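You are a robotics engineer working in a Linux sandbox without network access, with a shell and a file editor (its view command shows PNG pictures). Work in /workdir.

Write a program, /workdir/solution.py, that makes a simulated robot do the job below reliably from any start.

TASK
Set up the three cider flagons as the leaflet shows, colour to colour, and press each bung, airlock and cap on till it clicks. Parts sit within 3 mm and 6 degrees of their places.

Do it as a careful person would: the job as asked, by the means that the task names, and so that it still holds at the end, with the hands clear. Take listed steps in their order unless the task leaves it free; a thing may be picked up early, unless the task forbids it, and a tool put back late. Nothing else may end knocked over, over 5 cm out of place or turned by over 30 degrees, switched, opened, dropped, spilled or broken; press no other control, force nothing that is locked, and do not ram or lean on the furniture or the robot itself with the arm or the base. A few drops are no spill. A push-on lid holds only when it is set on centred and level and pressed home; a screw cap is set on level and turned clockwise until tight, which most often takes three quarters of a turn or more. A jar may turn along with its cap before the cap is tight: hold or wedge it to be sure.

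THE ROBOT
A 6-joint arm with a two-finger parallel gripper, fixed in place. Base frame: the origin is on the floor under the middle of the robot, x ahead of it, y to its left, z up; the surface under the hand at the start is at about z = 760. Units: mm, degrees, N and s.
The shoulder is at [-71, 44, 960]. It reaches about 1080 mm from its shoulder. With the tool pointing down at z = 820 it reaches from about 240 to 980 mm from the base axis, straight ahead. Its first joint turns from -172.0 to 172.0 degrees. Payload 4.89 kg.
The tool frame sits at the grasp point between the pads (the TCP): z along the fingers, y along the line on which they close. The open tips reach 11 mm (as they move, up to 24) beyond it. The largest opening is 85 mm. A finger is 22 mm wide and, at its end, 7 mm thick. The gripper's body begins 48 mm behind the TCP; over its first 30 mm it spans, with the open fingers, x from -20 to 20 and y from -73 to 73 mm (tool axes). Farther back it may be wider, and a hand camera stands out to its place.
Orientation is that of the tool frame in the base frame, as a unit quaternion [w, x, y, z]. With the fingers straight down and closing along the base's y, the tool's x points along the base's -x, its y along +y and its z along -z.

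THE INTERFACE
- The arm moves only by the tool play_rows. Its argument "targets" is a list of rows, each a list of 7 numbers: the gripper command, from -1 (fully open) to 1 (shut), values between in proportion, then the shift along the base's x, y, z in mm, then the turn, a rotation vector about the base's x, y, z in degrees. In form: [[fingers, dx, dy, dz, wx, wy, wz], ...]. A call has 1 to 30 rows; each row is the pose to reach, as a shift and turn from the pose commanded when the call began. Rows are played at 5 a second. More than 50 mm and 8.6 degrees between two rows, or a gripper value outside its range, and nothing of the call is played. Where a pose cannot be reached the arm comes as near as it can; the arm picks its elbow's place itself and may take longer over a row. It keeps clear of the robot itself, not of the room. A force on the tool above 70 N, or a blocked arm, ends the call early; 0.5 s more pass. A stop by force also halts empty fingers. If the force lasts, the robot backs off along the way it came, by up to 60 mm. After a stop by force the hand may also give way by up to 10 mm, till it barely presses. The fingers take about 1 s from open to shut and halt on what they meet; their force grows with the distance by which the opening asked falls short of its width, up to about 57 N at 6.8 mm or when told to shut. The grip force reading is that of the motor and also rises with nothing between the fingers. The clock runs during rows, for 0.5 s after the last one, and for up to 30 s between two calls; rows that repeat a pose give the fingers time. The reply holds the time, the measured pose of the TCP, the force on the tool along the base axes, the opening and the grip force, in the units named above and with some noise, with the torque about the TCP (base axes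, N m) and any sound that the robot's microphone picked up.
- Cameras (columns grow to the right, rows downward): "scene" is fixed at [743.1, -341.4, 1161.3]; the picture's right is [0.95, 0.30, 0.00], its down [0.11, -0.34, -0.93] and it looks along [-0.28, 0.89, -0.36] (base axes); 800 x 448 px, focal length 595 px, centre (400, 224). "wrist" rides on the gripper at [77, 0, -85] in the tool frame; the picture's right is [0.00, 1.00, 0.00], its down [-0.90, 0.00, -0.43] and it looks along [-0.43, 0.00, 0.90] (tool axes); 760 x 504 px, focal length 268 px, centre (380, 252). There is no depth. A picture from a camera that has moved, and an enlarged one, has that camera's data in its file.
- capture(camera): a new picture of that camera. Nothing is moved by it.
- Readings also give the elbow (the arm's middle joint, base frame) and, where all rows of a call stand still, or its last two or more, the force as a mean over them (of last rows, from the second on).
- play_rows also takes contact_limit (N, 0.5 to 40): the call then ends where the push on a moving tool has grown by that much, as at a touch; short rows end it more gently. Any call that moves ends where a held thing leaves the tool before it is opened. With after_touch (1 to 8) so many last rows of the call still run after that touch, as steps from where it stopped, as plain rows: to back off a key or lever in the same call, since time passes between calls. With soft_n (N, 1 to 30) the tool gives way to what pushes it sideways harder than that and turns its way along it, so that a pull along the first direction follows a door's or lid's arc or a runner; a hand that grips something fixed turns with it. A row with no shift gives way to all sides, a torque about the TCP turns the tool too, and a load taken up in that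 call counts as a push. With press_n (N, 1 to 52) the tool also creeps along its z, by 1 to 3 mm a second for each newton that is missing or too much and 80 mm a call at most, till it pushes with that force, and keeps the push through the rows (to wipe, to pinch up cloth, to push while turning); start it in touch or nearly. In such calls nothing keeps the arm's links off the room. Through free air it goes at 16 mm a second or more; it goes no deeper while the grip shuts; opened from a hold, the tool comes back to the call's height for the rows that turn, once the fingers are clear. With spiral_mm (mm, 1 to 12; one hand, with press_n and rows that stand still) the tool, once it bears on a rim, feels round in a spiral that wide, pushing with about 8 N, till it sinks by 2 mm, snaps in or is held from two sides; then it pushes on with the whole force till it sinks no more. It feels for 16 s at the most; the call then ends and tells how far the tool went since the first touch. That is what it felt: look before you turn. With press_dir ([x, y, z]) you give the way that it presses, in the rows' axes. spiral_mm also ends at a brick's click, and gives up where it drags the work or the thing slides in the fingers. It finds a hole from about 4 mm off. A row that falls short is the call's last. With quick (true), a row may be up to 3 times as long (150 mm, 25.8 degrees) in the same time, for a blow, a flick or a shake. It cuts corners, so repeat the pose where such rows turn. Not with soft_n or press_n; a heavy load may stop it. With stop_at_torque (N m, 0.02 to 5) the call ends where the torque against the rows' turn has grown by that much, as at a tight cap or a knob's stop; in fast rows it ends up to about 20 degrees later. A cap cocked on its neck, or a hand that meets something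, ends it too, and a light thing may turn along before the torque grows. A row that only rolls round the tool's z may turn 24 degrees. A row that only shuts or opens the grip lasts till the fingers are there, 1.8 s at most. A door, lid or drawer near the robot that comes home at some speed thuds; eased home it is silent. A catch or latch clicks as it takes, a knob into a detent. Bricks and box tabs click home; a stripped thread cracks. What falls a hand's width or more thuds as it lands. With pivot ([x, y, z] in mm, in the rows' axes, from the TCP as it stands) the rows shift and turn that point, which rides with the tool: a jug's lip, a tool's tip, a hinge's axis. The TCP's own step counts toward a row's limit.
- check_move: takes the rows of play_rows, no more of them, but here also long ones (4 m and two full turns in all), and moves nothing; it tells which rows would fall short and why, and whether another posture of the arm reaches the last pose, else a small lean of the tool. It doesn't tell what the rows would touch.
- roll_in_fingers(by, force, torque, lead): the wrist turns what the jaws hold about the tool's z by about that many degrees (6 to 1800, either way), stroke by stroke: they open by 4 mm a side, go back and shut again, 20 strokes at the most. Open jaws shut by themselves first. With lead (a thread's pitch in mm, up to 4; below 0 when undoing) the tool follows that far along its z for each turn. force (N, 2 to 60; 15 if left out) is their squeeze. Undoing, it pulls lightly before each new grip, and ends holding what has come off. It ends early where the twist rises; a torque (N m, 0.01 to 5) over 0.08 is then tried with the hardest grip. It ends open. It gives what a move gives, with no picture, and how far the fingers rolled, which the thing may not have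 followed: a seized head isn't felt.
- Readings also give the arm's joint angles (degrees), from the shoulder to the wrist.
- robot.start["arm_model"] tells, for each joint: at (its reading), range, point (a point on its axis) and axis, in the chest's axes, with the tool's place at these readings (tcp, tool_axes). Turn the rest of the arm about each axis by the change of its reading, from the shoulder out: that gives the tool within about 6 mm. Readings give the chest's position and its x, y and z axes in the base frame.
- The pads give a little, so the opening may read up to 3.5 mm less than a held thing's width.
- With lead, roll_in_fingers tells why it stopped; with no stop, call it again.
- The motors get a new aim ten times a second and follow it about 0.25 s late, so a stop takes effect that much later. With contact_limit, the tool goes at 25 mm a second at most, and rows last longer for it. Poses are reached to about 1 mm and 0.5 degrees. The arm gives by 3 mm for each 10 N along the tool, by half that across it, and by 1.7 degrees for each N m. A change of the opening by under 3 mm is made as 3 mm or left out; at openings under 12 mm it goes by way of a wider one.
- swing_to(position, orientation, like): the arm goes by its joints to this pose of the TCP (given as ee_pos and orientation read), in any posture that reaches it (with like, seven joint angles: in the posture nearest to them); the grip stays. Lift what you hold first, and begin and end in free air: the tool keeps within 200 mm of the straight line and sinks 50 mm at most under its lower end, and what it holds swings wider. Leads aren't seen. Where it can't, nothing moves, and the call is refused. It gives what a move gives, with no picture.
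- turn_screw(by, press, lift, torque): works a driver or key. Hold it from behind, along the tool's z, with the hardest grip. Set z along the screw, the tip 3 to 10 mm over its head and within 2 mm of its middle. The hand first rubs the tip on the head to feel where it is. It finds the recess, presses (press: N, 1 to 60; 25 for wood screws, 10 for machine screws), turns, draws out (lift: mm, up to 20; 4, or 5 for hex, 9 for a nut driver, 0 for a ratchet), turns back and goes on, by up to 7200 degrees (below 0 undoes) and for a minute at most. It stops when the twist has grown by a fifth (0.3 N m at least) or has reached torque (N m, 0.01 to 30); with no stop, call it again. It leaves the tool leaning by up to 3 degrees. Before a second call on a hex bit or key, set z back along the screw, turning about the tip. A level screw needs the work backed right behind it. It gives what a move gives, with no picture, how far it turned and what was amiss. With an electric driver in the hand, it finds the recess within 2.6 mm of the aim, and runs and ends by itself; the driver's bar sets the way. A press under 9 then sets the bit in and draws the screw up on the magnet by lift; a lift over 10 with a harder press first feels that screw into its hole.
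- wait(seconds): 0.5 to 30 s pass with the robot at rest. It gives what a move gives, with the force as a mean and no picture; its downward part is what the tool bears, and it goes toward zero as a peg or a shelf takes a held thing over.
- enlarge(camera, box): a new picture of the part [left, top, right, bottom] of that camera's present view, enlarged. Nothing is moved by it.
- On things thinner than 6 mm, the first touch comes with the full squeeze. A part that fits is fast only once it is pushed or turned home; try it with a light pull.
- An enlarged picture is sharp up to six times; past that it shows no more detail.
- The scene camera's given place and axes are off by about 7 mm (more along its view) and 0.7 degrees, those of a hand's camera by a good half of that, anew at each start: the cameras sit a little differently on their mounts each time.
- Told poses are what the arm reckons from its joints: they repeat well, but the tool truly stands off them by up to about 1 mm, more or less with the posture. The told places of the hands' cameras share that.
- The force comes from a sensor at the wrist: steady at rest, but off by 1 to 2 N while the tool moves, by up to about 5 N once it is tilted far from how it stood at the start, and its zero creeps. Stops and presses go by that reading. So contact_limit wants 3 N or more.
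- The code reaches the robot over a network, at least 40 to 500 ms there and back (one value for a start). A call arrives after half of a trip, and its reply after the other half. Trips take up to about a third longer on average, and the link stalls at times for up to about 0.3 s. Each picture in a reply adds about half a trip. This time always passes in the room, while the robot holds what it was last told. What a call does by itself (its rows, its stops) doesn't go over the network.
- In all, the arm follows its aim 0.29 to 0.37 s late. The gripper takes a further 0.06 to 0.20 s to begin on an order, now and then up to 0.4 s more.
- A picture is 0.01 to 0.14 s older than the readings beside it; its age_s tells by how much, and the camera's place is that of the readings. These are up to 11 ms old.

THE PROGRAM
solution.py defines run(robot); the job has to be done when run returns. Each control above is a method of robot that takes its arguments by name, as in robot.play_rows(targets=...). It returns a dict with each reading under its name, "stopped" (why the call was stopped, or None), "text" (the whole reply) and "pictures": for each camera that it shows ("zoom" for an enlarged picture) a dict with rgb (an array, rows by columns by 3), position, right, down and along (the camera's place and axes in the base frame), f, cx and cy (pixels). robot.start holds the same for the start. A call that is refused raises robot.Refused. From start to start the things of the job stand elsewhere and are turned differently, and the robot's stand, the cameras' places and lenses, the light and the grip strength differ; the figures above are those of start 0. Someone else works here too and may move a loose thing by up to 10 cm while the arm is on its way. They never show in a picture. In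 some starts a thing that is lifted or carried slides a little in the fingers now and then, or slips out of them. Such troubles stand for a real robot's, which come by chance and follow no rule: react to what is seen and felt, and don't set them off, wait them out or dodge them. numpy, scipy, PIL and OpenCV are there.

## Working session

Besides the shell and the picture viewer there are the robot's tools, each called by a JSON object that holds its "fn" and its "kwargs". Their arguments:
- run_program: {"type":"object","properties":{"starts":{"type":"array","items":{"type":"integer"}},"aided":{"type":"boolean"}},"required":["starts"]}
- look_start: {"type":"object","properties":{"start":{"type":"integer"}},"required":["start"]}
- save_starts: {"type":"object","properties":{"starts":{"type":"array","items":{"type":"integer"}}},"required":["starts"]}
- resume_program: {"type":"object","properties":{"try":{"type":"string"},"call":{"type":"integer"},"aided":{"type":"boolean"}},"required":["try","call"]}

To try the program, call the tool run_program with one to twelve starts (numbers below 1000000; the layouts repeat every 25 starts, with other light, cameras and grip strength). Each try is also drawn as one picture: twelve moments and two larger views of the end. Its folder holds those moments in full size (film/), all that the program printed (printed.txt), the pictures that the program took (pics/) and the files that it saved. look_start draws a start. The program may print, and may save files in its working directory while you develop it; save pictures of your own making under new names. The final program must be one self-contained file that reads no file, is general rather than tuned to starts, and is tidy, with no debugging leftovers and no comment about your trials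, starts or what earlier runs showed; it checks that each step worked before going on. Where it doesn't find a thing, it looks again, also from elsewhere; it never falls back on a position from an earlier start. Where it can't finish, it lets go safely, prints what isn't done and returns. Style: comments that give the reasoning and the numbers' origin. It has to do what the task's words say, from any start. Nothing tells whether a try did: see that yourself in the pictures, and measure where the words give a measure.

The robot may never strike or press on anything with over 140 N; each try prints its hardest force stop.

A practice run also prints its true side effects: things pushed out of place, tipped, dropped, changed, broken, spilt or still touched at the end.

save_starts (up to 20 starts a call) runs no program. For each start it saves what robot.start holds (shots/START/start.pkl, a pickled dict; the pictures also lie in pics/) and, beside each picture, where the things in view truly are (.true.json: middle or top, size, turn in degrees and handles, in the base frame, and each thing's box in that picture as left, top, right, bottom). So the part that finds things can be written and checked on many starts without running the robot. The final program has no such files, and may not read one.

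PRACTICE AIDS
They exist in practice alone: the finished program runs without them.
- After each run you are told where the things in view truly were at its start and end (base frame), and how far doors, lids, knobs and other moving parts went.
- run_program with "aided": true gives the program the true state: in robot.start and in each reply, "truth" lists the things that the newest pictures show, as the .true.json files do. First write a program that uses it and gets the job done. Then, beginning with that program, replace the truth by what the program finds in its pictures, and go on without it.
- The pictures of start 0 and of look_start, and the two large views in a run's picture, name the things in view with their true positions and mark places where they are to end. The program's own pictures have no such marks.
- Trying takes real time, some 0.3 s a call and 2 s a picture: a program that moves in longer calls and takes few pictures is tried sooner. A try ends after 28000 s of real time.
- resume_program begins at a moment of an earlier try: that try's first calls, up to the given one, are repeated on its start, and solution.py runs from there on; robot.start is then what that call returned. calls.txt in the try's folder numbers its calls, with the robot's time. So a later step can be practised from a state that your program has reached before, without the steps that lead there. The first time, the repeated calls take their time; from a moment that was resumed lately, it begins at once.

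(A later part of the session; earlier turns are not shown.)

```bash
cd /workdir; cat src/d_find.py
```

```text
# ------------------------------------------------------------------------------------------
# Finding things
# ------------------------------------------------------------------------------------------

TABLE_GUESS = 745.0      # a little under the "about 760" of the description; measured once seen


class Plan:
    """A square grid over the table, on which the views are laid as if seen from above."""

    def __init__(self, middle, half, cell):
        self.cell, self.count = cell, 2 * int(half / cell) + 1
        self.corner = np.array(middle[:2]) - cell * (self.count // 2)

    def place(self, rows, columns, z):
        x, y = self.corner[0] + self.cell * columns, self.corner[1] + self.cell * rows
        return np.stack([x, y, np.broadcast_to(z, np.shape(x))], axis=-1)

    def points(self, z):
        return self.place(*np.indices((self.count, self.count)), z)

    def cells(self, points):
        """(column, row) of each point, unrounded."""
        return (points[..., :2] - self.corner) / self.cell

    def paint(self, views, paint, z, without=()):
        """The paint's mean share at the level z, over the views in which each cell is seen."""
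        points, share, seen = self.points(z), 0.0, 0.3
        for view in views:
            pixels, depth = view.project(points)
            clear = view.sample(view.map("clear") * ~silhouettes(view, without), pixels) * (depth > 0)
            share, seen = share + clear * view.sample(paint, pixels), seen + clear
        return np.float32(share / seen)

    def best_place(self, patches, yaws):
        """Where a pattern of patches (map, weight, x range, y range) fits best: score, x, y, yaw."""
        middle, best = self.count // 2, (-np.inf,)
        for yaw in yaws:
            spin = cv2.getRotationMatrix2D((middle, middle), float(yaw), 1.0)
            score = 0.0
            for image, weight, xs, ys in patches:
                box = [max(1, round((high - low) / self.cell)) for low, high in (xs, ys)]
                shift = [[0, 0, np.mean(xs) / self.cell], [0, 0, np.mean(ys) / self.cell]]
                score = score + weight * cv2.blur(cv2.warpAffine(image, spin - shift, image.shape), box)
            row, column = np.unravel_index(np.argmax(score), score.shape)
            if score[row, column] > best[0]:
                column_row = cv2.invertAffineTransform(spin) @ [column, row, 1]
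                best = (score[row, column], *(self.corner + self.cell * column_row), yaw)
        return best


def silhouettes(view, things, rim=2):
    """The pixels that the things cover, with a rim of so many more."""
    mask = np.zeros(view.rgb.shape[:2], np.uint8)
    for thing in things:
        for piece in thing.pieces:
            pixels, depth = view.project(thing.world(piece.points))
            if depth.max() > 20:
                corners = np.int32(np.clip(pixels[depth > 20], -3e4, 3e4))
                cv2.fillConvexPoly(mask, cv2.convexHull(corners), 1)
    return cv2.dilate(mask, np.ones((2 * rim + 1, 2 * rim + 1), np.uint8)) > 0


def frame_of(x0, x1, y0, y1, gap, width):
    """Four strips that frame a rectangle."""
    near, far = gap, gap + width
    return [((x0, x1), (y0 - far, y0 - near)), ((x0, x1), (y1 + near, y1 + far)),
            ((x0 - far, x0 - near), (y0, y1)), ((x1 + near, x1 + far), (y0, y1))]


def mat_outline(mask):
    """The convex outline of the largest patch of a mask, filled: the mat and all that is on it."""
    count, patches, stats, _ = cv2.connectedComponentsWithStats(
        cv2.morphologyEx(np.uint8(mask), cv2.MORPH_OPEN, np.ones((3, 3), np.uint8)))
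    if count < 2:
        raise Trouble("the green work mat is not in view")
    largest = patches == 1 + np.argmax(stats[1:, cv2.CC_STAT_AREA])
    filled = np.zeros(mask.shape, np.uint8)
    return cv2.fillConvexPoly(filled, cv2.convexHull(cv2.findNonZero(np.uint8(largest))), 1) > 0


def places_to_search(view):
    """From the scene picture: the spot with most coloured things, then spots all over the mat."""
    mat = mat_outline(view.map("mat") > 0.5)
    coloured = mat & (np.max([view.map(colour) for colour in COLOURS], axis=0) > 0.8)
    places = []
    for mask in (coloured, mat):
        points = view.on_level(np.argwhere(mask)[:, ::-1], TABLE_GUESS + 15)
        points = points[np.hypot(points[:, 0], points[:, 1]) < 1200]         # the arm's reach
        if mask is coloured and len(points):
            places.append(np.median(points, axis=0))
        for point in points[::97] if mask is mat else ():
            if all(np.linalg.norm(point - place) > 300 for place in places):
                places.append(point)
    return places


def find_tray(views, near):
    """A wooden slab with three coloured labels along one edge. Returns it and them, or None."""
    plan, found = Plan(near, 600, 5), []
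    for level in TABLE_GUESS + np.array([0, -30, 30]):
        wood = plan.paint(views, "wood", level + 15)
        coloured = sum(plan.paint(views, colour, level + 6) for colour in COLOURS)
        patches = [(wood, 1.0, (-160, 160), (-55, 55))]
        patches += [(wood, -0.25, *strip) for strip in frame_of(-165, 165, -80, 58, 8, 15)]
        patches += [(coloured, 0.4, (x - 30, x + 30), (-78, -62)) for x in WELL_PITCH * np.arange(-1, 2)]
        found.append((*plan.best_place(patches, range(0, 360, 3)), level))
    score, x, y, yaw, level = max(found)
    if score < 1.1:                                    # a bare board scores 1 at the most
        return None
    tray, labels = Thing("tray", None, (np.array([x, y, level]), turn(UP * yaw))), []
    for x in WELL_PITCH * np.arange(-1, 2):
        spots = tray.world([(x + dx, -70 + dy, 6) for dx in range(-30, 31, 6) for dy in (-6, 0, 6)])
        shares = [sum(view.sample(c, view.project(spots)[0]).mean() for view in views) for c in COLOURS]
        labels.append((shares, (tray.world([x, -70, 6]), tray.pose[1])))
    order = max(permutations(range(3)), key=lambda o: sum(l[0][i] for l, i in zip(labels, o)))
    return [tray] + [Thing("label", COLOURS[i], pose) for (_, pose), i in zip(labels, order)]


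def find_stand(views, tray, others):
    """The small wooden stand for the airlocks, which is only in the way."""
    level = tray.pose[0][2]
    plan = Plan(tray.pose[0], 420, 4)
    wood = plan.paint(views, "wood", level + 8, without=[tray, *others])
    patches = [(wood, 1.0, (-20, 20), (-78, 78))]
    patches += [(wood, -0.4, *strip) for strip in frame_of(-22, 22, -80, 80, 8, 12)]
    score, x, y, yaw = plan.best_place(patches, range(0, 180, 3))
    return Thing("stand", None, (np.array([x, y, level]), turn(UP * yaw))) if score > 0.4 else None


def find_leaflet(views, tray):
    """The white board that faces the tray from behind, by its foot line on the mat."""
    level = tray.pose[0][2]
    plan = Plan(tray.pose[0], 480, 5)
    white, mat = plan.paint(views, "white", level + 3), plan.paint(views, "mat", level + 3)
    far = np.float32(np.linalg.norm(plan.points(level) - tray.pose[0], axis=2) / 1000)
    patches = [(white, 1.0, (-205, 205), (0, 20)), (mat, 0.6, (-205, 205), (-20, 0)),
               (mat, -1.0, (-205, 205), (5, 60)), (far, -1.0, (0, 5), (0, 5)),
               (white, -0.3, (-230, -210), (0, 20)), (white, -0.3, (210, 230), (0, 20))]
    score, x, y, yaw = plan.best_place(patches, heading_of(tray.pose[1][:, 0]) + np.arange(-45, 46, 2))
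    return Thing("leaflet", None, (np.array([x, y, level]), turn(UP * yaw))) if score > 0.4 else None


# The height along each part of the middle of its colour.
COLOUR_MIDDLE = {"flagon": 95.0, "bung": 16.0, "airlock": 26.0, "cap": 6.5}


def resting_ways(kind):
    """The ways in which a part can rest: (axis, height of its colour's middle, handicap).
    The unusual ways have a handicap, so that they win only where they clearly fit better."""
    middle, airlock = COLOUR_MIDDLE[kind], kind == "airlock"
    ways = [(UP, middle, 0.0)]
    if kind == "flagon":
        return ways
    if kind != "cap":                                  # a cap's outline is the same either way up
        ways.append((-UP, LENGTH[kind] - middle, 0.03 if airlock else 0.08))
    step = 20 if airlock else 45
    return ways + [(heading(a), RADIUS[kind], 0.0 if airlock else 0.1) for a in range(0, 360, step)]


def support(thing, views, others, shifts=np.zeros((1, 3))):
    """How well the views bear the thing out, from 0 to 1, for each shift: its paints should be
    there just inside its outline and gone just outside."""
    agreed, count = np.zeros(len(shifts)), 8.0
    for view in views:
        moves = view.project(thing.middle + shifts)[0] - view.project(thing.middle)[0]
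        for paint, _, pixels, normals, scale in outline(view, thing, others, count=24):
            spots = pixels + moves[:, None]
            rim, inside, outside = (
                view.sample(paint, spots + side * normals * np.maximum(mm / scale, least)[:, None])
                for side, mm, least in ((-1, 1.0, 0.6), (-1, fade_of(thing), 1.5), (1, 2.0, 1.5)))
            agreed += np.sum(np.maximum(rim, inside) * (1 - outside), axis=1)
            count += len(pixels)
    return agreed / count


def settle(part, ground):
    """A part that stands about upright and about on the ground does so exactly. That leaves a
    fit only its place to find. Airlocks rest in too many ways for this."""
    spot = part.world(UP * COLOUR_MIDDLE[part.kind]) * [1, 1, 0]
    spot[2] = ground.depth(spot, 0)
    part.freedom = LOOSE
    if part.kind != "airlock" and angle_between(part.axis, UP) < 15 and abs(spot[2] - part.pose[0][2]) < 9:
        part.pose = spot, shortest_turn(part.axis, UP) @ part.pose[1]
        part.freedom = STANDING * [1, 1, 1, 1, 1, 0]
    return part


def find_parts(colour, kinds, views, table, others):
    """The parts of those kinds in one colour, as far as they are seen: {kind: thing}.
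    Every spot where the views agree on the colour is tried with every kind in every way."""
    large, plan, level = "flagon" in kinds, table.coarse, table.level
    ground = table.relief([thing for thing in others if thing.kind in ("tray", "stand")], clutter=False)
    known = [thing for thing in others if thing.kind == "leaflet" or thing.colour == colour]
    share = np.max([plan.paint(views, colour, level + z, without=known)
                    for z in ((95,) if large else (14, 26, 40))], axis=0)
    share = cv2.GaussianBlur(share, (0, 0), (20 if large else 6) / plan.cell) * table.on_mat
    peaks = np.argwhere((share > 0.1) & (share == ndimage.maximum_filter(share, 7)))
    peaks = sorted(peaks, key=lambda peak: -share[tuple(peak)])[:3 + 2 * len(kinds)]
    span = np.arange(-9, 10, 3) * (2 if large else 1)
    shifts = np.array([(x, y, z) for x in span for y in span for z in (0, 6, 13, 20)], float)

    def doubt(thing, shifts=np.zeros((1, 3))):
        """A part can neither float nor lie inside the wood; 4 mm are allowed for error."""
        corners = thing.world(np.vstack([piece.points[::3] for piece in thing.pieces]))
        sunk = ground.depth(corners + shifts[:, None], 0).max(axis=1)
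        return np.clip(0.02 * (np.where(sunk < 0, -sunk, sunk / 3) - 4), 0, 0.2)

    choices = {}
    for kind in kinds:
        tried = []
        for peak in peaks:
            guesses = []
            for axis, height, handicap in resting_ways(kind):
                point = plan.place(*peak, level + height) - COLOUR_MIDDLE[kind] * axis
                thing = Thing(kind, colour, (point, axes_about(axis)))
                scores = support(thing, views, others, shifts) - doubt(thing, shifts) - handicap
                guesses.append((scores.max(), handicap, shifted(thing.pose, shifts[scores.argmax()])))
            tried += sorted(guesses, key=lambda guess: -guess[0])[:2]
        choices[kind] = [(0.3, None)]                  # under this score a part counts as not seen
        for _, handicap, pose in sorted(tried, key=lambda guess: -guess[0])[:7]:
            thing = Thing(kind, colour, pose)
            thing.freedom = LOOSE * (1 if kind == "airlock" else np.array([1, 1, 1, 0.3, 0.3, 1]))
            fit([thing], views, others, reaches=(6, 4, 3, 2))
            score = support(thing, views, others)[0] - doubt(thing)[0] - handicap
            choices[kind].append((score, settle(thing, ground)))

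    def worth(choice):
        spots = [thing.world(UP * COLOUR_MIDDLE[thing.kind]) for _, thing in choice if thing]
        apart = all(np.linalg.norm(a - b) > 20 for a, b in combinations(spots, 2))
        return sum(score for score, _ in choice) if apart else -np.inf

    best = max(product(*choices.values()), key=worth)
    return {thing.kind: thing for _, thing in best if thing}


def read_label(flagon, views, others):
    """Turns the flagon's first axis to its label, a paler patch 84 degrees wide from 32 to 61 mm
    up. Where no view shows it, that is to the side least seen. Returns how surely, from 0 to 1,
    both its ends were seen."""
    outward = np.array([heading(a) for a in range(360)])
    heights = np.array([27, 29, 34, 36, 40, 45, 50, 57, 59, 64, 66], float)
    skin = flagon.world(RADIUS["flagon"] * outward + heights[:, None, None] * UP)
    inside, rising = np.zeros(360), np.zeros(360)
    for view in views:
        pixels, depth = view.project(skin)
        toward = view.pose[0] - skin[5]
        facing = np.sum(toward * (outward @ flagon.pose[1].T), axis=1) / np.linalg.norm(toward, axis=1)
        # Views count fully where they are square enough and finer than 1 mm to a pixel.
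        weight = ramp(facing, 0.2, 0.55) * np.minimum(view.f / np.maximum(depth[5], 1.0), 1.0)
        weight *= view.sample("clear", pixels).min(axis=0) * ~view.hidden(skin[0], others)
        # Paper and glaze differ most in blue, by 0.15 to 0.3 in its logarithm.
        blue = log_colour(view.sample(view.rgb, pixels))[..., 2]
        paler = np.minimum(blue[2:4].mean(axis=0) - blue[:2].mean(axis=0) + 0.03,
                           blue[7:9].mean(axis=0) - blue[9:].mean(axis=0) - 0.03)
        inside += weight * np.clip(paler / 0.1 - 0.5, -0.5, 1.0)
        step = ndimage.correlate1d(blue[2:9], [-0.5, -0.5, 0, 0.5, 0.5], mode="wrap")
        rising += weight * np.clip(np.median(step, axis=0) / 0.1, -2.0, 2.0)
    ends = np.roll(rising, 42), -np.roll(rising, -42)
    score = ndimage.uniform_filter1d(inside, 85, mode="wrap") + 0.1 * sum(ends)
    best = int(np.argmax(ndimage.gaussian_filter1d(score, 1.0, mode="wrap")))
    flagon.pose = flagon.pose[0], flagon.pose[1] @ turn(UP * best)
    return min(1.0, 2 * score[best], ends[0][best], ends[1][best])
```

```bash
cd /workdir; cat src/e_plan.py src/f_bench.py
```

```text
# ------------------------------------------------------------------------------------------
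# Keeping clear. The room is a relief: the height of whatever is highest over each spot.
# The hand and the arm stay above it, so straight up is always a safe way out.
# ------------------------------------------------------------------------------------------

# Margins (mm) for the fingertips, the rest of the hand and the arm, from tight to roomy, and
# what each grade costs in the choice of a grasp.
GRADES = (((1, 5, 10), 8.0), ((2, 5, 18), 3.0), ((5, 10, 18), 0.8), ((10, 18, 28), 0.0))
MARGINS = (0, 1, 2, 5, 10, 18, 28)


class Relief:
    def __init__(self, plan, heights):
        self.plan, self.grown = plan, {0: heights}

    def depth(self, points, margin):
        """How deep each point lies under the relief, once that is widened by the margin."""
        for less, more in zip(MARGINS, MARGINS[1:MARGINS.index(margin) + 1]):
            if more not in self.grown:
                disc = np.hypot(*np.mgrid[less - more:more - less + 1, less - more:more - less + 1])
                self.grown[more] = cv2.dilate(self.grown[less], np.uint8(disc < more - less + 0.3))
        cells = np.clip(self.plan.cells(points) + 0.5, 0, self.plan.count - 1).astype(int)
        return self.grown[margin][cells[..., 1], cells[..., 0]] - points[..., 2]


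class Table:
    """The table's level, the mat on it, and the clutter: all that is not modelled as a thing."""

    def __init__(self, tray):
        self.tray = tray
        self.fine, self.coarse = Plan(tray.pose[0], 560, 1), Plan(tray.pose[0], 560, 4)
        self.on_mat = np.zeros((self.coarse.count,) * 2, bool)
        self.clutter = 300.0                           # till it has been seen: higher than the leaflet
        self.stamps = {}

    @property
    def level(self):
        return self.tray.pose[0][2]

    def learn_mat(self, views):
        self.on_mat |= mat_outline(self.coarse.paint(views, "mat", self.level) > 0.5)

    def learn_clutter(self, views, things):
        """On the mat, clutter reaches up to where some view first sees past it. Beside the mat
        nothing is known, so the relief rises there to the height of fruit and tumblers."""
        plan = self.coarse
        empty = [view.map("clear") * ((view.map("mat") > 0.4) | silhouettes(view, things, 3))
                 for view in views]
        solid, height = self.on_mat.copy(), np.zeros(self.on_mat.shape, np.float32)
        for z in range(2, 280, 12):
            points = plan.points(self.level + z)[solid]
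            solid[solid] = np.max([view.sample(mask, view.project(points)[0])
                                   for view, mask in zip(views, empty)], axis=0) < 0.5
            # What is under 20 mm across is a shadow or an outline.
            solid = ndimage.binary_opening(solid, np.ones((5, 5)))
            height[solid] = z + 12
        outside = plan.cell * ndimage.distance_transform_edt(~self.on_mat)
        height = np.where(self.on_mat, height, np.minimum(25 + 0.8 * outside, 150)).astype(np.float32)
        cells = np.rint(plan.cells(self.fine.points(0.0))).astype(int)
        self.clutter = height[cells[..., 1], cells[..., 0]]

    def _stamp(self, thing):
        """The window of the fine grid that a thing covers, and its top's height in there."""
        key = thing.size, thing.pose[0].tobytes(), thing.pose[1].tobytes()
        if key not in self.stamps:
            corners = self.fine.cells(thing.world(np.vstack([piece.points for piece in thing.pieces])))
            low, high = (np.clip(end, 0, self.fine.count - 1).astype(int)
                         for end in (corners.min(axis=0), corners.max(axis=0) + 2))
            window = np.s_[low[1]:high[1], low[0]:high[0]]
            above = thing.local(self.fine.place(*np.mgrid[window], 2000.0))
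            down = -UP[None] @ thing.pose[1]
            top = 2000.0 - np.min([piece.entry(above.reshape(-1, 3), down) for piece in thing.pieces],
                                  axis=0).reshape(above.shape[:2])
            if thing.kind == "tray":
                across = np.min([np.hypot(above[..., 0] - x, above[..., 1])
                                 for x in WELL_PITCH * np.arange(-1, 2)], axis=0)
                top[across < WELL_RADIUS] = self.level + WELL_FLOOR
            self.stamps[key] = window, top
        return self.stamps[key]

    def relief(self, things, clutter=True):
        heights = np.full((self.fine.count,) * 2, self.level + self.clutter * clutter, np.float32)
        for thing in things:
            window, top = self._stamp(thing)
            heights[window] = np.maximum(heights[window], top)
        return Relief(self.fine, heights)


@cache
def hand_skin(gap):
    """Points on the fingertips, and more thinly on the rest of the hand."""
    pieces = hand_shape(gap)
    tips = [pieces[i] for i in (0, 1, 4, 5)]
    return (np.vstack([piece.skin(5.0) for piece in tips]),
            np.vstack([piece.skin(16.0) for piece in pieces if piece not in tips]))


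# The lower half of a ball, as directions from its middle.
UNDERSIDE = np.array([-UP] + [heading(a) * np.cos(dip) - UP * np.sin(dip)
                              for a in range(0, 360, 45) for dip in (0.1, 0.8)])


def arm_skin(kinematics, joints):
    centres, radii = kinematics.balls(joints)
    # The four balls at the shoulder stay within the robot's own stand.
    return (centres[4:, None] + radii[4:, None, None] * UNDERSIDE).reshape(-1, 3)


def placed(pose, points):
    return pose[0] + points @ pose[1].T


def backed_off(pose, distance):
    return shifted(pose, -distance * pose[1][:, 2])


def tightness(kinematics, relief, stops, worst=np.inf):
    """What it costs to put the hand at these (pose, gap) stops: inf if it touches or can't reach,
    or if the cost would be above `worst`."""
    tips = np.vstack([placed(pose, hand_skin(gap)[0]) for pose, gap in stops])
    # Downward the fingertips need just 2 mm, for they have to reach round flat things.
    grades = list(takewhile(lambda grade: relief.depth(tips, grade[0][0]).max() < 0.2 - min(grade[0][0], 2),
                            [grade for grade in GRADES if grade[1] <= worst]))
    joints = [kinematics.joints(pose) for pose, _ in (stops[0], stops[-1]) if grades]
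    if not grades or any(q is None for q in joints):
        return np.inf
    hand = np.vstack([placed(pose, hand_skin(gap)[1]) for pose, gap in stops])
    arm = np.vstack([arm_skin(kinematics, q) for q in joints])
    # The last 15 degrees before a joint's limit leave little room for corrections.
    spare = np.minimum(joints - kinematics.limits[:, 0], kinematics.limits[:, 1] - joints).min()
    for margins, cost in reversed(grades):
        if all(relief.depth(points, margin).max() < -margin
               for points, margin in zip((hand, arm), margins[1:])):
            return cost + 3.0 * ramp(spare, 15.0, 0.0)
    return np.inf


def route(kinematics, relief, start, goal, gap, load=None):
    """Poses from start to goal: straight up as far as needed, across with all joints turning
    evenly, and straight down. `load` is the thing carried, with its pose in the tool's axes."""
    first, last = kinematics.joints(start, slack=10), kinematics.joints(goal, slack=2)
    if first is None or last is None:
        return None
    count = int(max(np.abs(last - first).max() / 5, np.linalg.norm(goal[0] - start[0]) / 25)) + 1
    joints = np.linspace(first, last, count + 1)
    poses = [start] + [kinematics.pose(q) for q in joints[1:-1]] + [goal]
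    tips, hand = hand_skin(gap)
    skins = [(tips, 18), (hand, 28)]
    if load:
        skins.append((load.world(np.vstack([piece.points for piece in load.pieces])), 10))
    if load and load.kind == "flagon":                 # it is full: keep it upright all the way
        poses[1:-1] = [(point, shortest_turn(axes @ load.axis, UP) @ axes) for point, axes in poses[1:-1]]
    for _ in range(3):                                 # lifting moves the arm's links, so check again
        heights = []
        for pose, q in zip(poses, joints):
            lack = [relief.depth(placed(pose, points), margin).max() + 18 for points, margin in skins]
            heights.append(pose[0][2] + max(*lack, relief.depth(arm_skin(kinematics, q), 28).max() + 18, 0))
        heights = ndimage.maximum_filter1d(heights, 3)
        # One rise and one descent, without bobbing in between.
        heights = np.minimum(np.maximum.accumulate(heights), np.maximum.accumulate(heights[::-1])[::-1])
        poses = [(np.array([*point[:2], z]), axes) for (point, axes), z in zip(poses, heights)]
        joints = [kinematics.joints(pose, slack=8) for pose in poses]
        if any(q is None for q in joints):
            return None
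    # The arm lags by two rows; standing that long at both corners keeps it from cutting them.
    return poses[:1] * 2 + poses + poses[-1:] * 2 + [goal]


# ------------------------------------------------------------------------------------------
# Grasps
# ------------------------------------------------------------------------------------------

# Each part's cylinder for the pads: from, to (mm along it), its width, and spots to aim at.
GRIPPED = {"flagon": (115, 135, 34, (125, 128)), "bung": (13, 26, 31, (20, 23)),
           "airlock": (27, 70, 32, (42, 54)), "cap": (0, 13, 40, (7.5, 10))}
SPARES = ((9, 0.0), (5, 0.7), (3, 2.0))     # room between each open pad and the part, and its cost
BACK_OFF = 40.0                             # the straight approach, longer than any part is gripped
HOVER = 75.0                                # from so high a held part shows clear of its seat
SPINS = {spin: turn(UP * spin) for spin in range(0, 360, 15)}


class Grasp:
    """The tool's pose in a part's axes. Turned about the part's axis it is just as good."""

    def __init__(self, pose, width, cost):
        self.width, self.cost, self.slant = width, cost, angle_between(pose[1][:, 2], -UP)
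        self.poses = [(spin @ pose[0], spin @ pose[1]) for spin in SPINS.values()]


@cache
def grasps(kind):
    """Grasps across the part's axis at every slant, the better the more of it the pads cover."""
    low, high, width, spots = GRIPPED[kind]
    along, tip, found = np.outer(np.arange(low + 0.5, high), UP), tip_reach(width), []
    for slant in range(-60, 61, 15) if kind == "flagon" else range(-165, 181, 15):
        axes = tool_down(0, slant)
        for spot, depth, aside in product(spots, (3.5, 5, 8, 12), (-6, 0, 6)):
            point = UP * spot + axes @ [aside, 0, depth - tip]
            x, _, z = ((along - point) @ axes).T
            # The pad is 22 mm wide; its outer 2 mm and its last millimetre don't count.
            covered = np.sum((np.abs(x) < 9) & (z < tip - 1) & (z > tip - 35))
            corners = point + np.array([(11, 0, tip), (-11, 0, tip)]) @ axes.T
            if covered >= 8 and (kind != "flagon" or corners[:, 2].min() > low):
                cost = 0.4 * max(0, min(18, high - low) - covered) + 0.15 * abs(aside)
                # With the camera on the side of its lower end, that end can be seen going in.
                found.append(Grasp((point, axes), width, cost + 0.1 * (12 - depth) + 1.0 * (slant > 20)))
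    if kind == "airlock":
        # Where both its sides are walled in, an airlock is taken end to end. The pads go 13 mm
        # past its axis, so that one of them bears on the cup's rim below as well as above.
        for side in (-1, 1):
            axes = turn([90 * side, 0, 0]) @ tool_down(0)
            found.append(Grasp((UP * 35 + axes @ [0, 0, 13 - tip_reach(70)], axes), 70, 6.0))
    return found


def lean_cost(degrees):
    """A leaning hand needs more room and sees less."""
    return 2.0 * (degrees / 45.0) ** 2


def holds(kinematics, grasp, part_pose, relief, limit, liking=None):
    """The ways to take or leave a part at a pose with this grasp that cost less than the limit:
    {spin about the part's axis: (cost, tool pose, opening)}."""
    found = {}
    for spin, tool in zip(SPINS, (compose(part_pose, pose) for pose in grasp.poses)):
        lean = np.degrees(np.arccos(np.clip(-tool[1][2, 2], -1, 1)))
        base = lean_cost(lean) + 6.0 * abs(tool[1][2, 1])     # pads that don't close level push it about
        if lean > 110 or base > limit or relief.depth(placed(tool, hand_skin(grasp.width)[0]), 1).max() > 0:
            continue
        if kinematics.joints(shifted(tool, HOVER * UP)) is None:
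            continue
        base += liking(tool) if liking else 0.0
        for spare, price in SPARES:
            opening, best = min(grasp.width + 2 * spare, 85), found.get(spin, (limit,))[0]
            if base + price < best:
                stops = [(tool, grasp.width)] + [(backed_off(tool, way), opening)
                                                 for way in (0, 7, 15, 25, BACK_OFF)]
                cost = base + price + tightness(kinematics, relief, stops, best - base - price)
                if cost < best:
                    found[spin] = cost, tool, opening
    return found


class Transfer(NamedTuple):
    cost: float
    width: float                 # of the part between the pads
    take: tuple                  # the tool's pose and opening at the part
    take_opening: int
    leave: tuple                 # and at the goal
    leave_opening: int


def plan_transfer(kinematics, part, goal, relief, limit=30.0, likings=(None, None)):
    """The cheapest grasp that suits both the part's pose and the goal, or None."""
    labelled = part.kind == "flagon"
    poses = [pose if labelled else (pose[0], axes_about(pose[1][:, 2])) for pose in (part.pose, goal)]
    tilts = [angle_between(pose[1][:, 2], UP) for pose in poses]

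    def least(grasp):
        """The cost that the two leans alone come to."""
        leans = [abs(grasp.slant - tilt) for tilt in tilts]
        return grasp.cost + sum(map(lean_cost, leans)) if leans[0] < 80 else np.inf

    best = None
    for grasp in sorted(grasps(part.kind), key=least):
        if least(grasp) >= limit:
            break
        takes = holds(kinematics, grasp, poses[0], relief,
                      limit - grasp.cost - lean_cost(abs(grasp.slant - tilts[1])), likings[0])
        if not takes:
            continue
        left = limit - grasp.cost - min(cost for cost, _, _ in takes.values())
        leaves = holds(kinematics, grasp, poses[1], relief, left, likings[1])
        for spin, other in product(takes, leaves):
            # A flagon set down with its label astray has to be turned afterwards.
            cost = grasp.cost + takes[spin][0] + leaves[other][0] + 8.0 * (labelled and spin != other)
            if cost < limit:
                best, limit = Transfer(cost, grasp.width, *takes[spin][1:], *leaves[other][1:]), cost
    return best


# ------------------------------------------------------------------------------------------
# Keeping track of the table
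# ------------------------------------------------------------------------------------------

# In the tool's axes: the middle of the part of the hand's picture that the fingers leave free.
SIGHT = unit([-0.16, 0.0, 1.0])


def from_about(wish):
    """A dislike for views from other sides than that heading."""
    return lambda side: abs(wrap(side - wish)) / 10


class Bench:
    """What is known of the things on the table, and the looks that keep it up to date."""

    def __init__(self, robot):
        self.robot, self.arm, self.camera = robot, Arm(robot), Camera()
        self.kinematics = self.arm.kinematics
        self.lens = View(robot.start["pictures"]["wrist"], self.camera)
        self.eye = compose(inverse(self.arm.pose), self.lens.told)
        self.table = None
        self.fixed = []              # tray, its labels, leaflet and stand
        self.stacks = {}             # colour: the flagon in its well with all that is home on it
        self.home = set()            # (colour, kind) of the parts in the stacks
        self.loose = {}              # (colour, kind): each other part that has been found
        self.held = None             # the part in the fingers, with its pose in the tool's axes

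    def things(self, *without):
        return [thing for thing in (*self.fixed, *self.stacks.values(), *self.loose.values())
                if thing not in without]

    def missing(self):
        return [key for key in product(COLOURS, KINDS) if key not in self.home and key not in self.loose]

    def go(self, goal):
        poses = route(self.kinematics, self.table.relief(self.things()), self.arm.aim, goal,
                      round(max(self.arm.opening, self.arm.gap)), self.held)
        if poses is None:
            raise Trouble("the arm finds no clear way")
        self.move(poses, step=25.0 if self.held else 45.0, rest=2)

    def move(self, poses, **options):
        stop = self.arm.follow(poses, **options)
        if stop:
            raise Trouble(stop)

    def look(self, about=None):
        """A picture from the hand. About a thing it is enlarged, with 25 mm of its surroundings."""
        if about is None:
            picture = self.robot.capture(camera="wrist")["pictures"]["wrist"]
        else:
            lens = self.lens
            lens.told = compose(self.arm.pose, self.eye)
            pixels, depth = lens.project(about.world(np.vstack([piece.points for piece in about.pieces])))
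            span = np.ptp(pixels, axis=0) + 2 * 25 * lens.f / depth.mean()
            half = lens.size / 2 * np.clip(np.max(span / lens.size), 0.2, 1.0)
            middle = np.clip((pixels.min(axis=0) + pixels.max(axis=0)) / 2, half, lens.size - half)
            box = np.concatenate([middle - half, middle + half]).astype(int).tolist()
            picture = self.robot.enlarge(camera="wrist", box=box)["pictures"]["zoom"]
        view = View(picture, self.camera)
        view.hand = Thing("hand", None, compose(view.told, inverse(self.eye)),
                          hand_shape(round(min(self.arm.gap, FULL_GAP))))
        return view

    def face(self, target, slope, distance, dislike, subject=None):
        """Takes the camera to look at a point from about that slope (off the vertical) and distance,
        from the side that is least disliked and not hidden. Returns that side's heading."""
        relief, others = self.table.relief(self.things()), self.table.relief(self.things(subject))
        wishes = []
        for side, (steeper, farther) in product(range(0, 360, 15), np.ndindex(4, 3)):
            off = np.radians(slope * (1 - 0.3 * steeper))
            way = np.sin(off) * heading(side) + np.cos(off) * UP
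            hidden = subject and others.depth(target + np.outer(np.arange(20, 200, 6), way), 5).max() > 0
            wishes.append((dislike(side) + slope / 12 * steeper + 1.5 * farther + 8.0 * bool(hidden),
                           side, way, distance * (1 + 0.3 * farther)))
        now, best = self.kinematics.joints(self.arm.aim, slack=20), (np.inf,)
        gap = round(self.arm.opening)
        for handicap, side, way, far in sorted(wishes, key=lambda wish: wish[0]):
            for yaw in range(0, 360, 30) if handicap < best[0] else ():
                axes = tool_down(yaw)
                axes = shortest_turn(axes @ SIGHT, -way) @ axes
                pose = target + far * way - axes @ self.eye[0], axes
                joints = self.kinematics.joints(pose)
                if joints is not None:
                    cost = handicap + (0.0 if now is None else np.abs(joints - now).max() / 90)
                    if cost < best[0]:                 # 20 mm more room below than a grasp asks for
                        cost += tightness(self.kinematics, relief,
                                          [(shifted(pose, -20 * UP), gap), (pose, gap)], worst=0.0)
                    if cost < best[0] and route(self.kinematics, relief, self.arm.aim, pose, gap):
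                        best = cost, side, pose
        if best[0] == np.inf:
            raise Trouble("the camera can't be brought to look there")
        self.go(best[2])
        return best[1]

    def ring(self, middle, sides, slope, distance):
        """Views of a point from several sides, as far as these can be reached."""
        views = []
        for side in sides:
            self.face(middle, slope, distance, from_about(side))
            views.append(self.look())
        return views

    def find_furniture(self):
        """Finds the tray, the leaflet and the stand, and the parts that show at a first survey."""
        scene = View(self.robot.start["pictures"]["scene"], Camera())
        scene.camera.learn_mat([scene.rgb])
        # Nothing is known yet of what stands about the hand, so it first goes straight up.
        point, axes = self.arm.aim
        self.move([(np.array([*point[:2], max(point[2], TABLE_GUESS + 375)]), axes)], rest=2)
        for place in places_to_search(scene):
            self.table = Table(Thing("tray", None, (np.array([*place[:2], TABLE_GUESS]), np.eye(3))))
            try:
                views = self.ring(place, [heading_of(self.kinematics.base - place)], 15, 480)
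                self.camera.learn_mat([views[0].rgb])
            except Trouble:
                continue
            self.fixed = find_tray(views, place) or []
            if self.fixed:
                break
        else:
            raise Trouble("the tray is not to be seen")
        tray = self.fixed[0]
        self.table = Table(tray)
        views += self.ring(self.middle, self.front + np.arange(0, 360, 60), 30, 520)
        self.camera.learn_mat([view.rgb for view in views])
        fit(self.fixed, views, reaches=(15, 12, 8, 5, 3, 2, 2), calibrate=True)
        leaflet = find_leaflet(views, tray)
        more = [thing for thing in (leaflet, find_stand(views, tray, [leaflet] * bool(leaflet))) if thing]
        fit(more, views, self.fixed, reaches=(15, 10, 6, 4, 3))
        self.fixed += more
        self.find_missing(views)
        self.table.learn_clutter(views, self.things())
        # Near views with the hand leaning every way tell the camera's mount from the table's level.
        views += self.ring(tray.middle, self.front + np.array([-100, -35, 35, 100]), 45, 300)
        fit(self.things(), views, reaches=(4, 3, 2, 1.5), calibrate=True)
        self.find_missing(views)

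    @property
    def front(self):
        """The heading of the tray's side with the colour labels."""
        return heading_of(-self.table.tray.pose[1][:, 1])

    @property
    def middle(self):
        """The middle of the working space, which the leaflet bounds at the back."""
        return self.table.tray.world([0, -60, 0])

    def find_missing(self, views):
        self.table.learn_mat(views)
        for kinds, colour in product((KINDS[:1], KINDS[1:]), COLOURS):
            wanted = [kind for kind in kinds if (colour, kind) in self.missing()]
            found = find_parts(colour, wanted, views, self.table, self.things()) if wanted else {}
            for kind, part in found.items():
                self.loose[colour, kind] = part
                if kind == "flagon":
                    read_label(part, views, self.things(part))

    def forget_moved(self, views):
        """Forgets the parts whose places are in plain view and empty. Returns them."""
        shifts = np.array(list(product((-3, 0, 3), (-3, 0, 3), (0,))), float)
        gone = []
        for key, part in self.loose.items():
            others = self.things(part)
            shown = sum(len(entry[1]) for view in views for entry in outline(view, part, others)
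                        if entry[0] == part.colour)
            if shown >= 20 and support(part, views, others, shifts).max() < 0.2:
                gone.append(key)
        return [self.loose.pop(key) for key in gone]

    def search(self, attempt):
        """Surveys the table again: first as a whole, then its quarters from nearer by."""
        if attempt % 2 == 0:
            views = self.ring(self.middle, self.front + 20 * attempt + np.arange(30, 390, 60), 30, 520)
        else:
            views = []
            for side in self.front + 20 * attempt + np.arange(25, 385, 90):
                views += self.ring(self.middle + 230 * heading(side), side + np.array([90, 180, 270]), 30, 380)
        self.forget_moved(views)
        self.find_missing(views)
        self.table.learn_clutter(views, self.things())

    def close_views(self, thing, target, slope, dislike):
        """Goes to two near views at right angles. Returns their whole and their enlarged pictures."""
        whole, enlarged = [], []
        for _ in range(2):
            first = self.face(target, slope, 190 + thing.size, dislike, thing)
            whole.append(self.look())
            enlarged.append(self.look(thing))

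            def dislike(side, first=first):
                return 6 * abs(heading(side) @ heading(first))
        return whole, enlarged

    def inspect(self, key):
        """Looks closely at a loose part, and returns it with its exact pose."""
        colour, kind = key
        for _ in range(3):
            part = self.loose[key]
            was, others = part.middle, self.things(part)
            whole, views = self.close_views(part, was, 30, lambda side: 0.0)
            ground = self.table.relief(self.fixed, clutter=False)
            fit([part], views, others, reaches=(8, 5, 3))
            score = support(part, views, others)[0]
            if score < 0.55:                           # moved, or mistaken from afar
                other = find_parts(colour, [kind], whole + views, self.table, others).get(kind)
                if other and support(other, whole + views, others)[0] > score + 0.05:
                    self.loose[key] = part = other
                    score = support(other, whole + views, others)[0]
            if score < 0.3:
                del self.loose[key]
                raise Trouble(f"the {part} is no longer where it was seen")
            gone = self.forget_moved(whole)
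            if gone:
                raise Trouble(f"the {gone[0]} is no longer where it was seen")
            if np.linalg.norm(part.middle - was) < 15:                 # so it was in the enlargements
                near = [other for other in self.loose.values() if other is not part
                        and np.linalg.norm(other.middle - was) < part.size + other.size + 50]
                fit([settle(part, ground), *near], views + whole, self.things(part, *near), reaches=(3, 2, 1.5))
                if kind == "flagon":
                    self.find_label(part, views)
                return part
        raise Trouble(f"the {part} does not keep still")

    def find_label(self, flagon, views):
        """Goes round a flagon till both ends of its label have been seen."""
        for _ in range(4):
            self.face(flagon.world(45 * UP), 50, 260, from_about(heading_of(flagon.pose[1][:, 0])), flagon)
            views = views + [self.look(flagon)]
            if read_label(flagon, views, self.things(flagon)) > 0.4:
                return

    def inspect_stack(self, colour):
        """Places a stack exactly. Its top shows against the room only from the side."""
        stack = self.stacks[colour]
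        top = stack.world(UP * (2 * stack.local_middle[2] - 25))
        _, views = self.close_views(stack, top, 55, from_about(self.front + 45))
        stack.freedom = np.array([2.0, 2.0, 0.0, 0.0, 0.0, 0.0])
        return fit([stack], views, self.things(stack), reaches=(4, 2.5, 1.5))[0]
```

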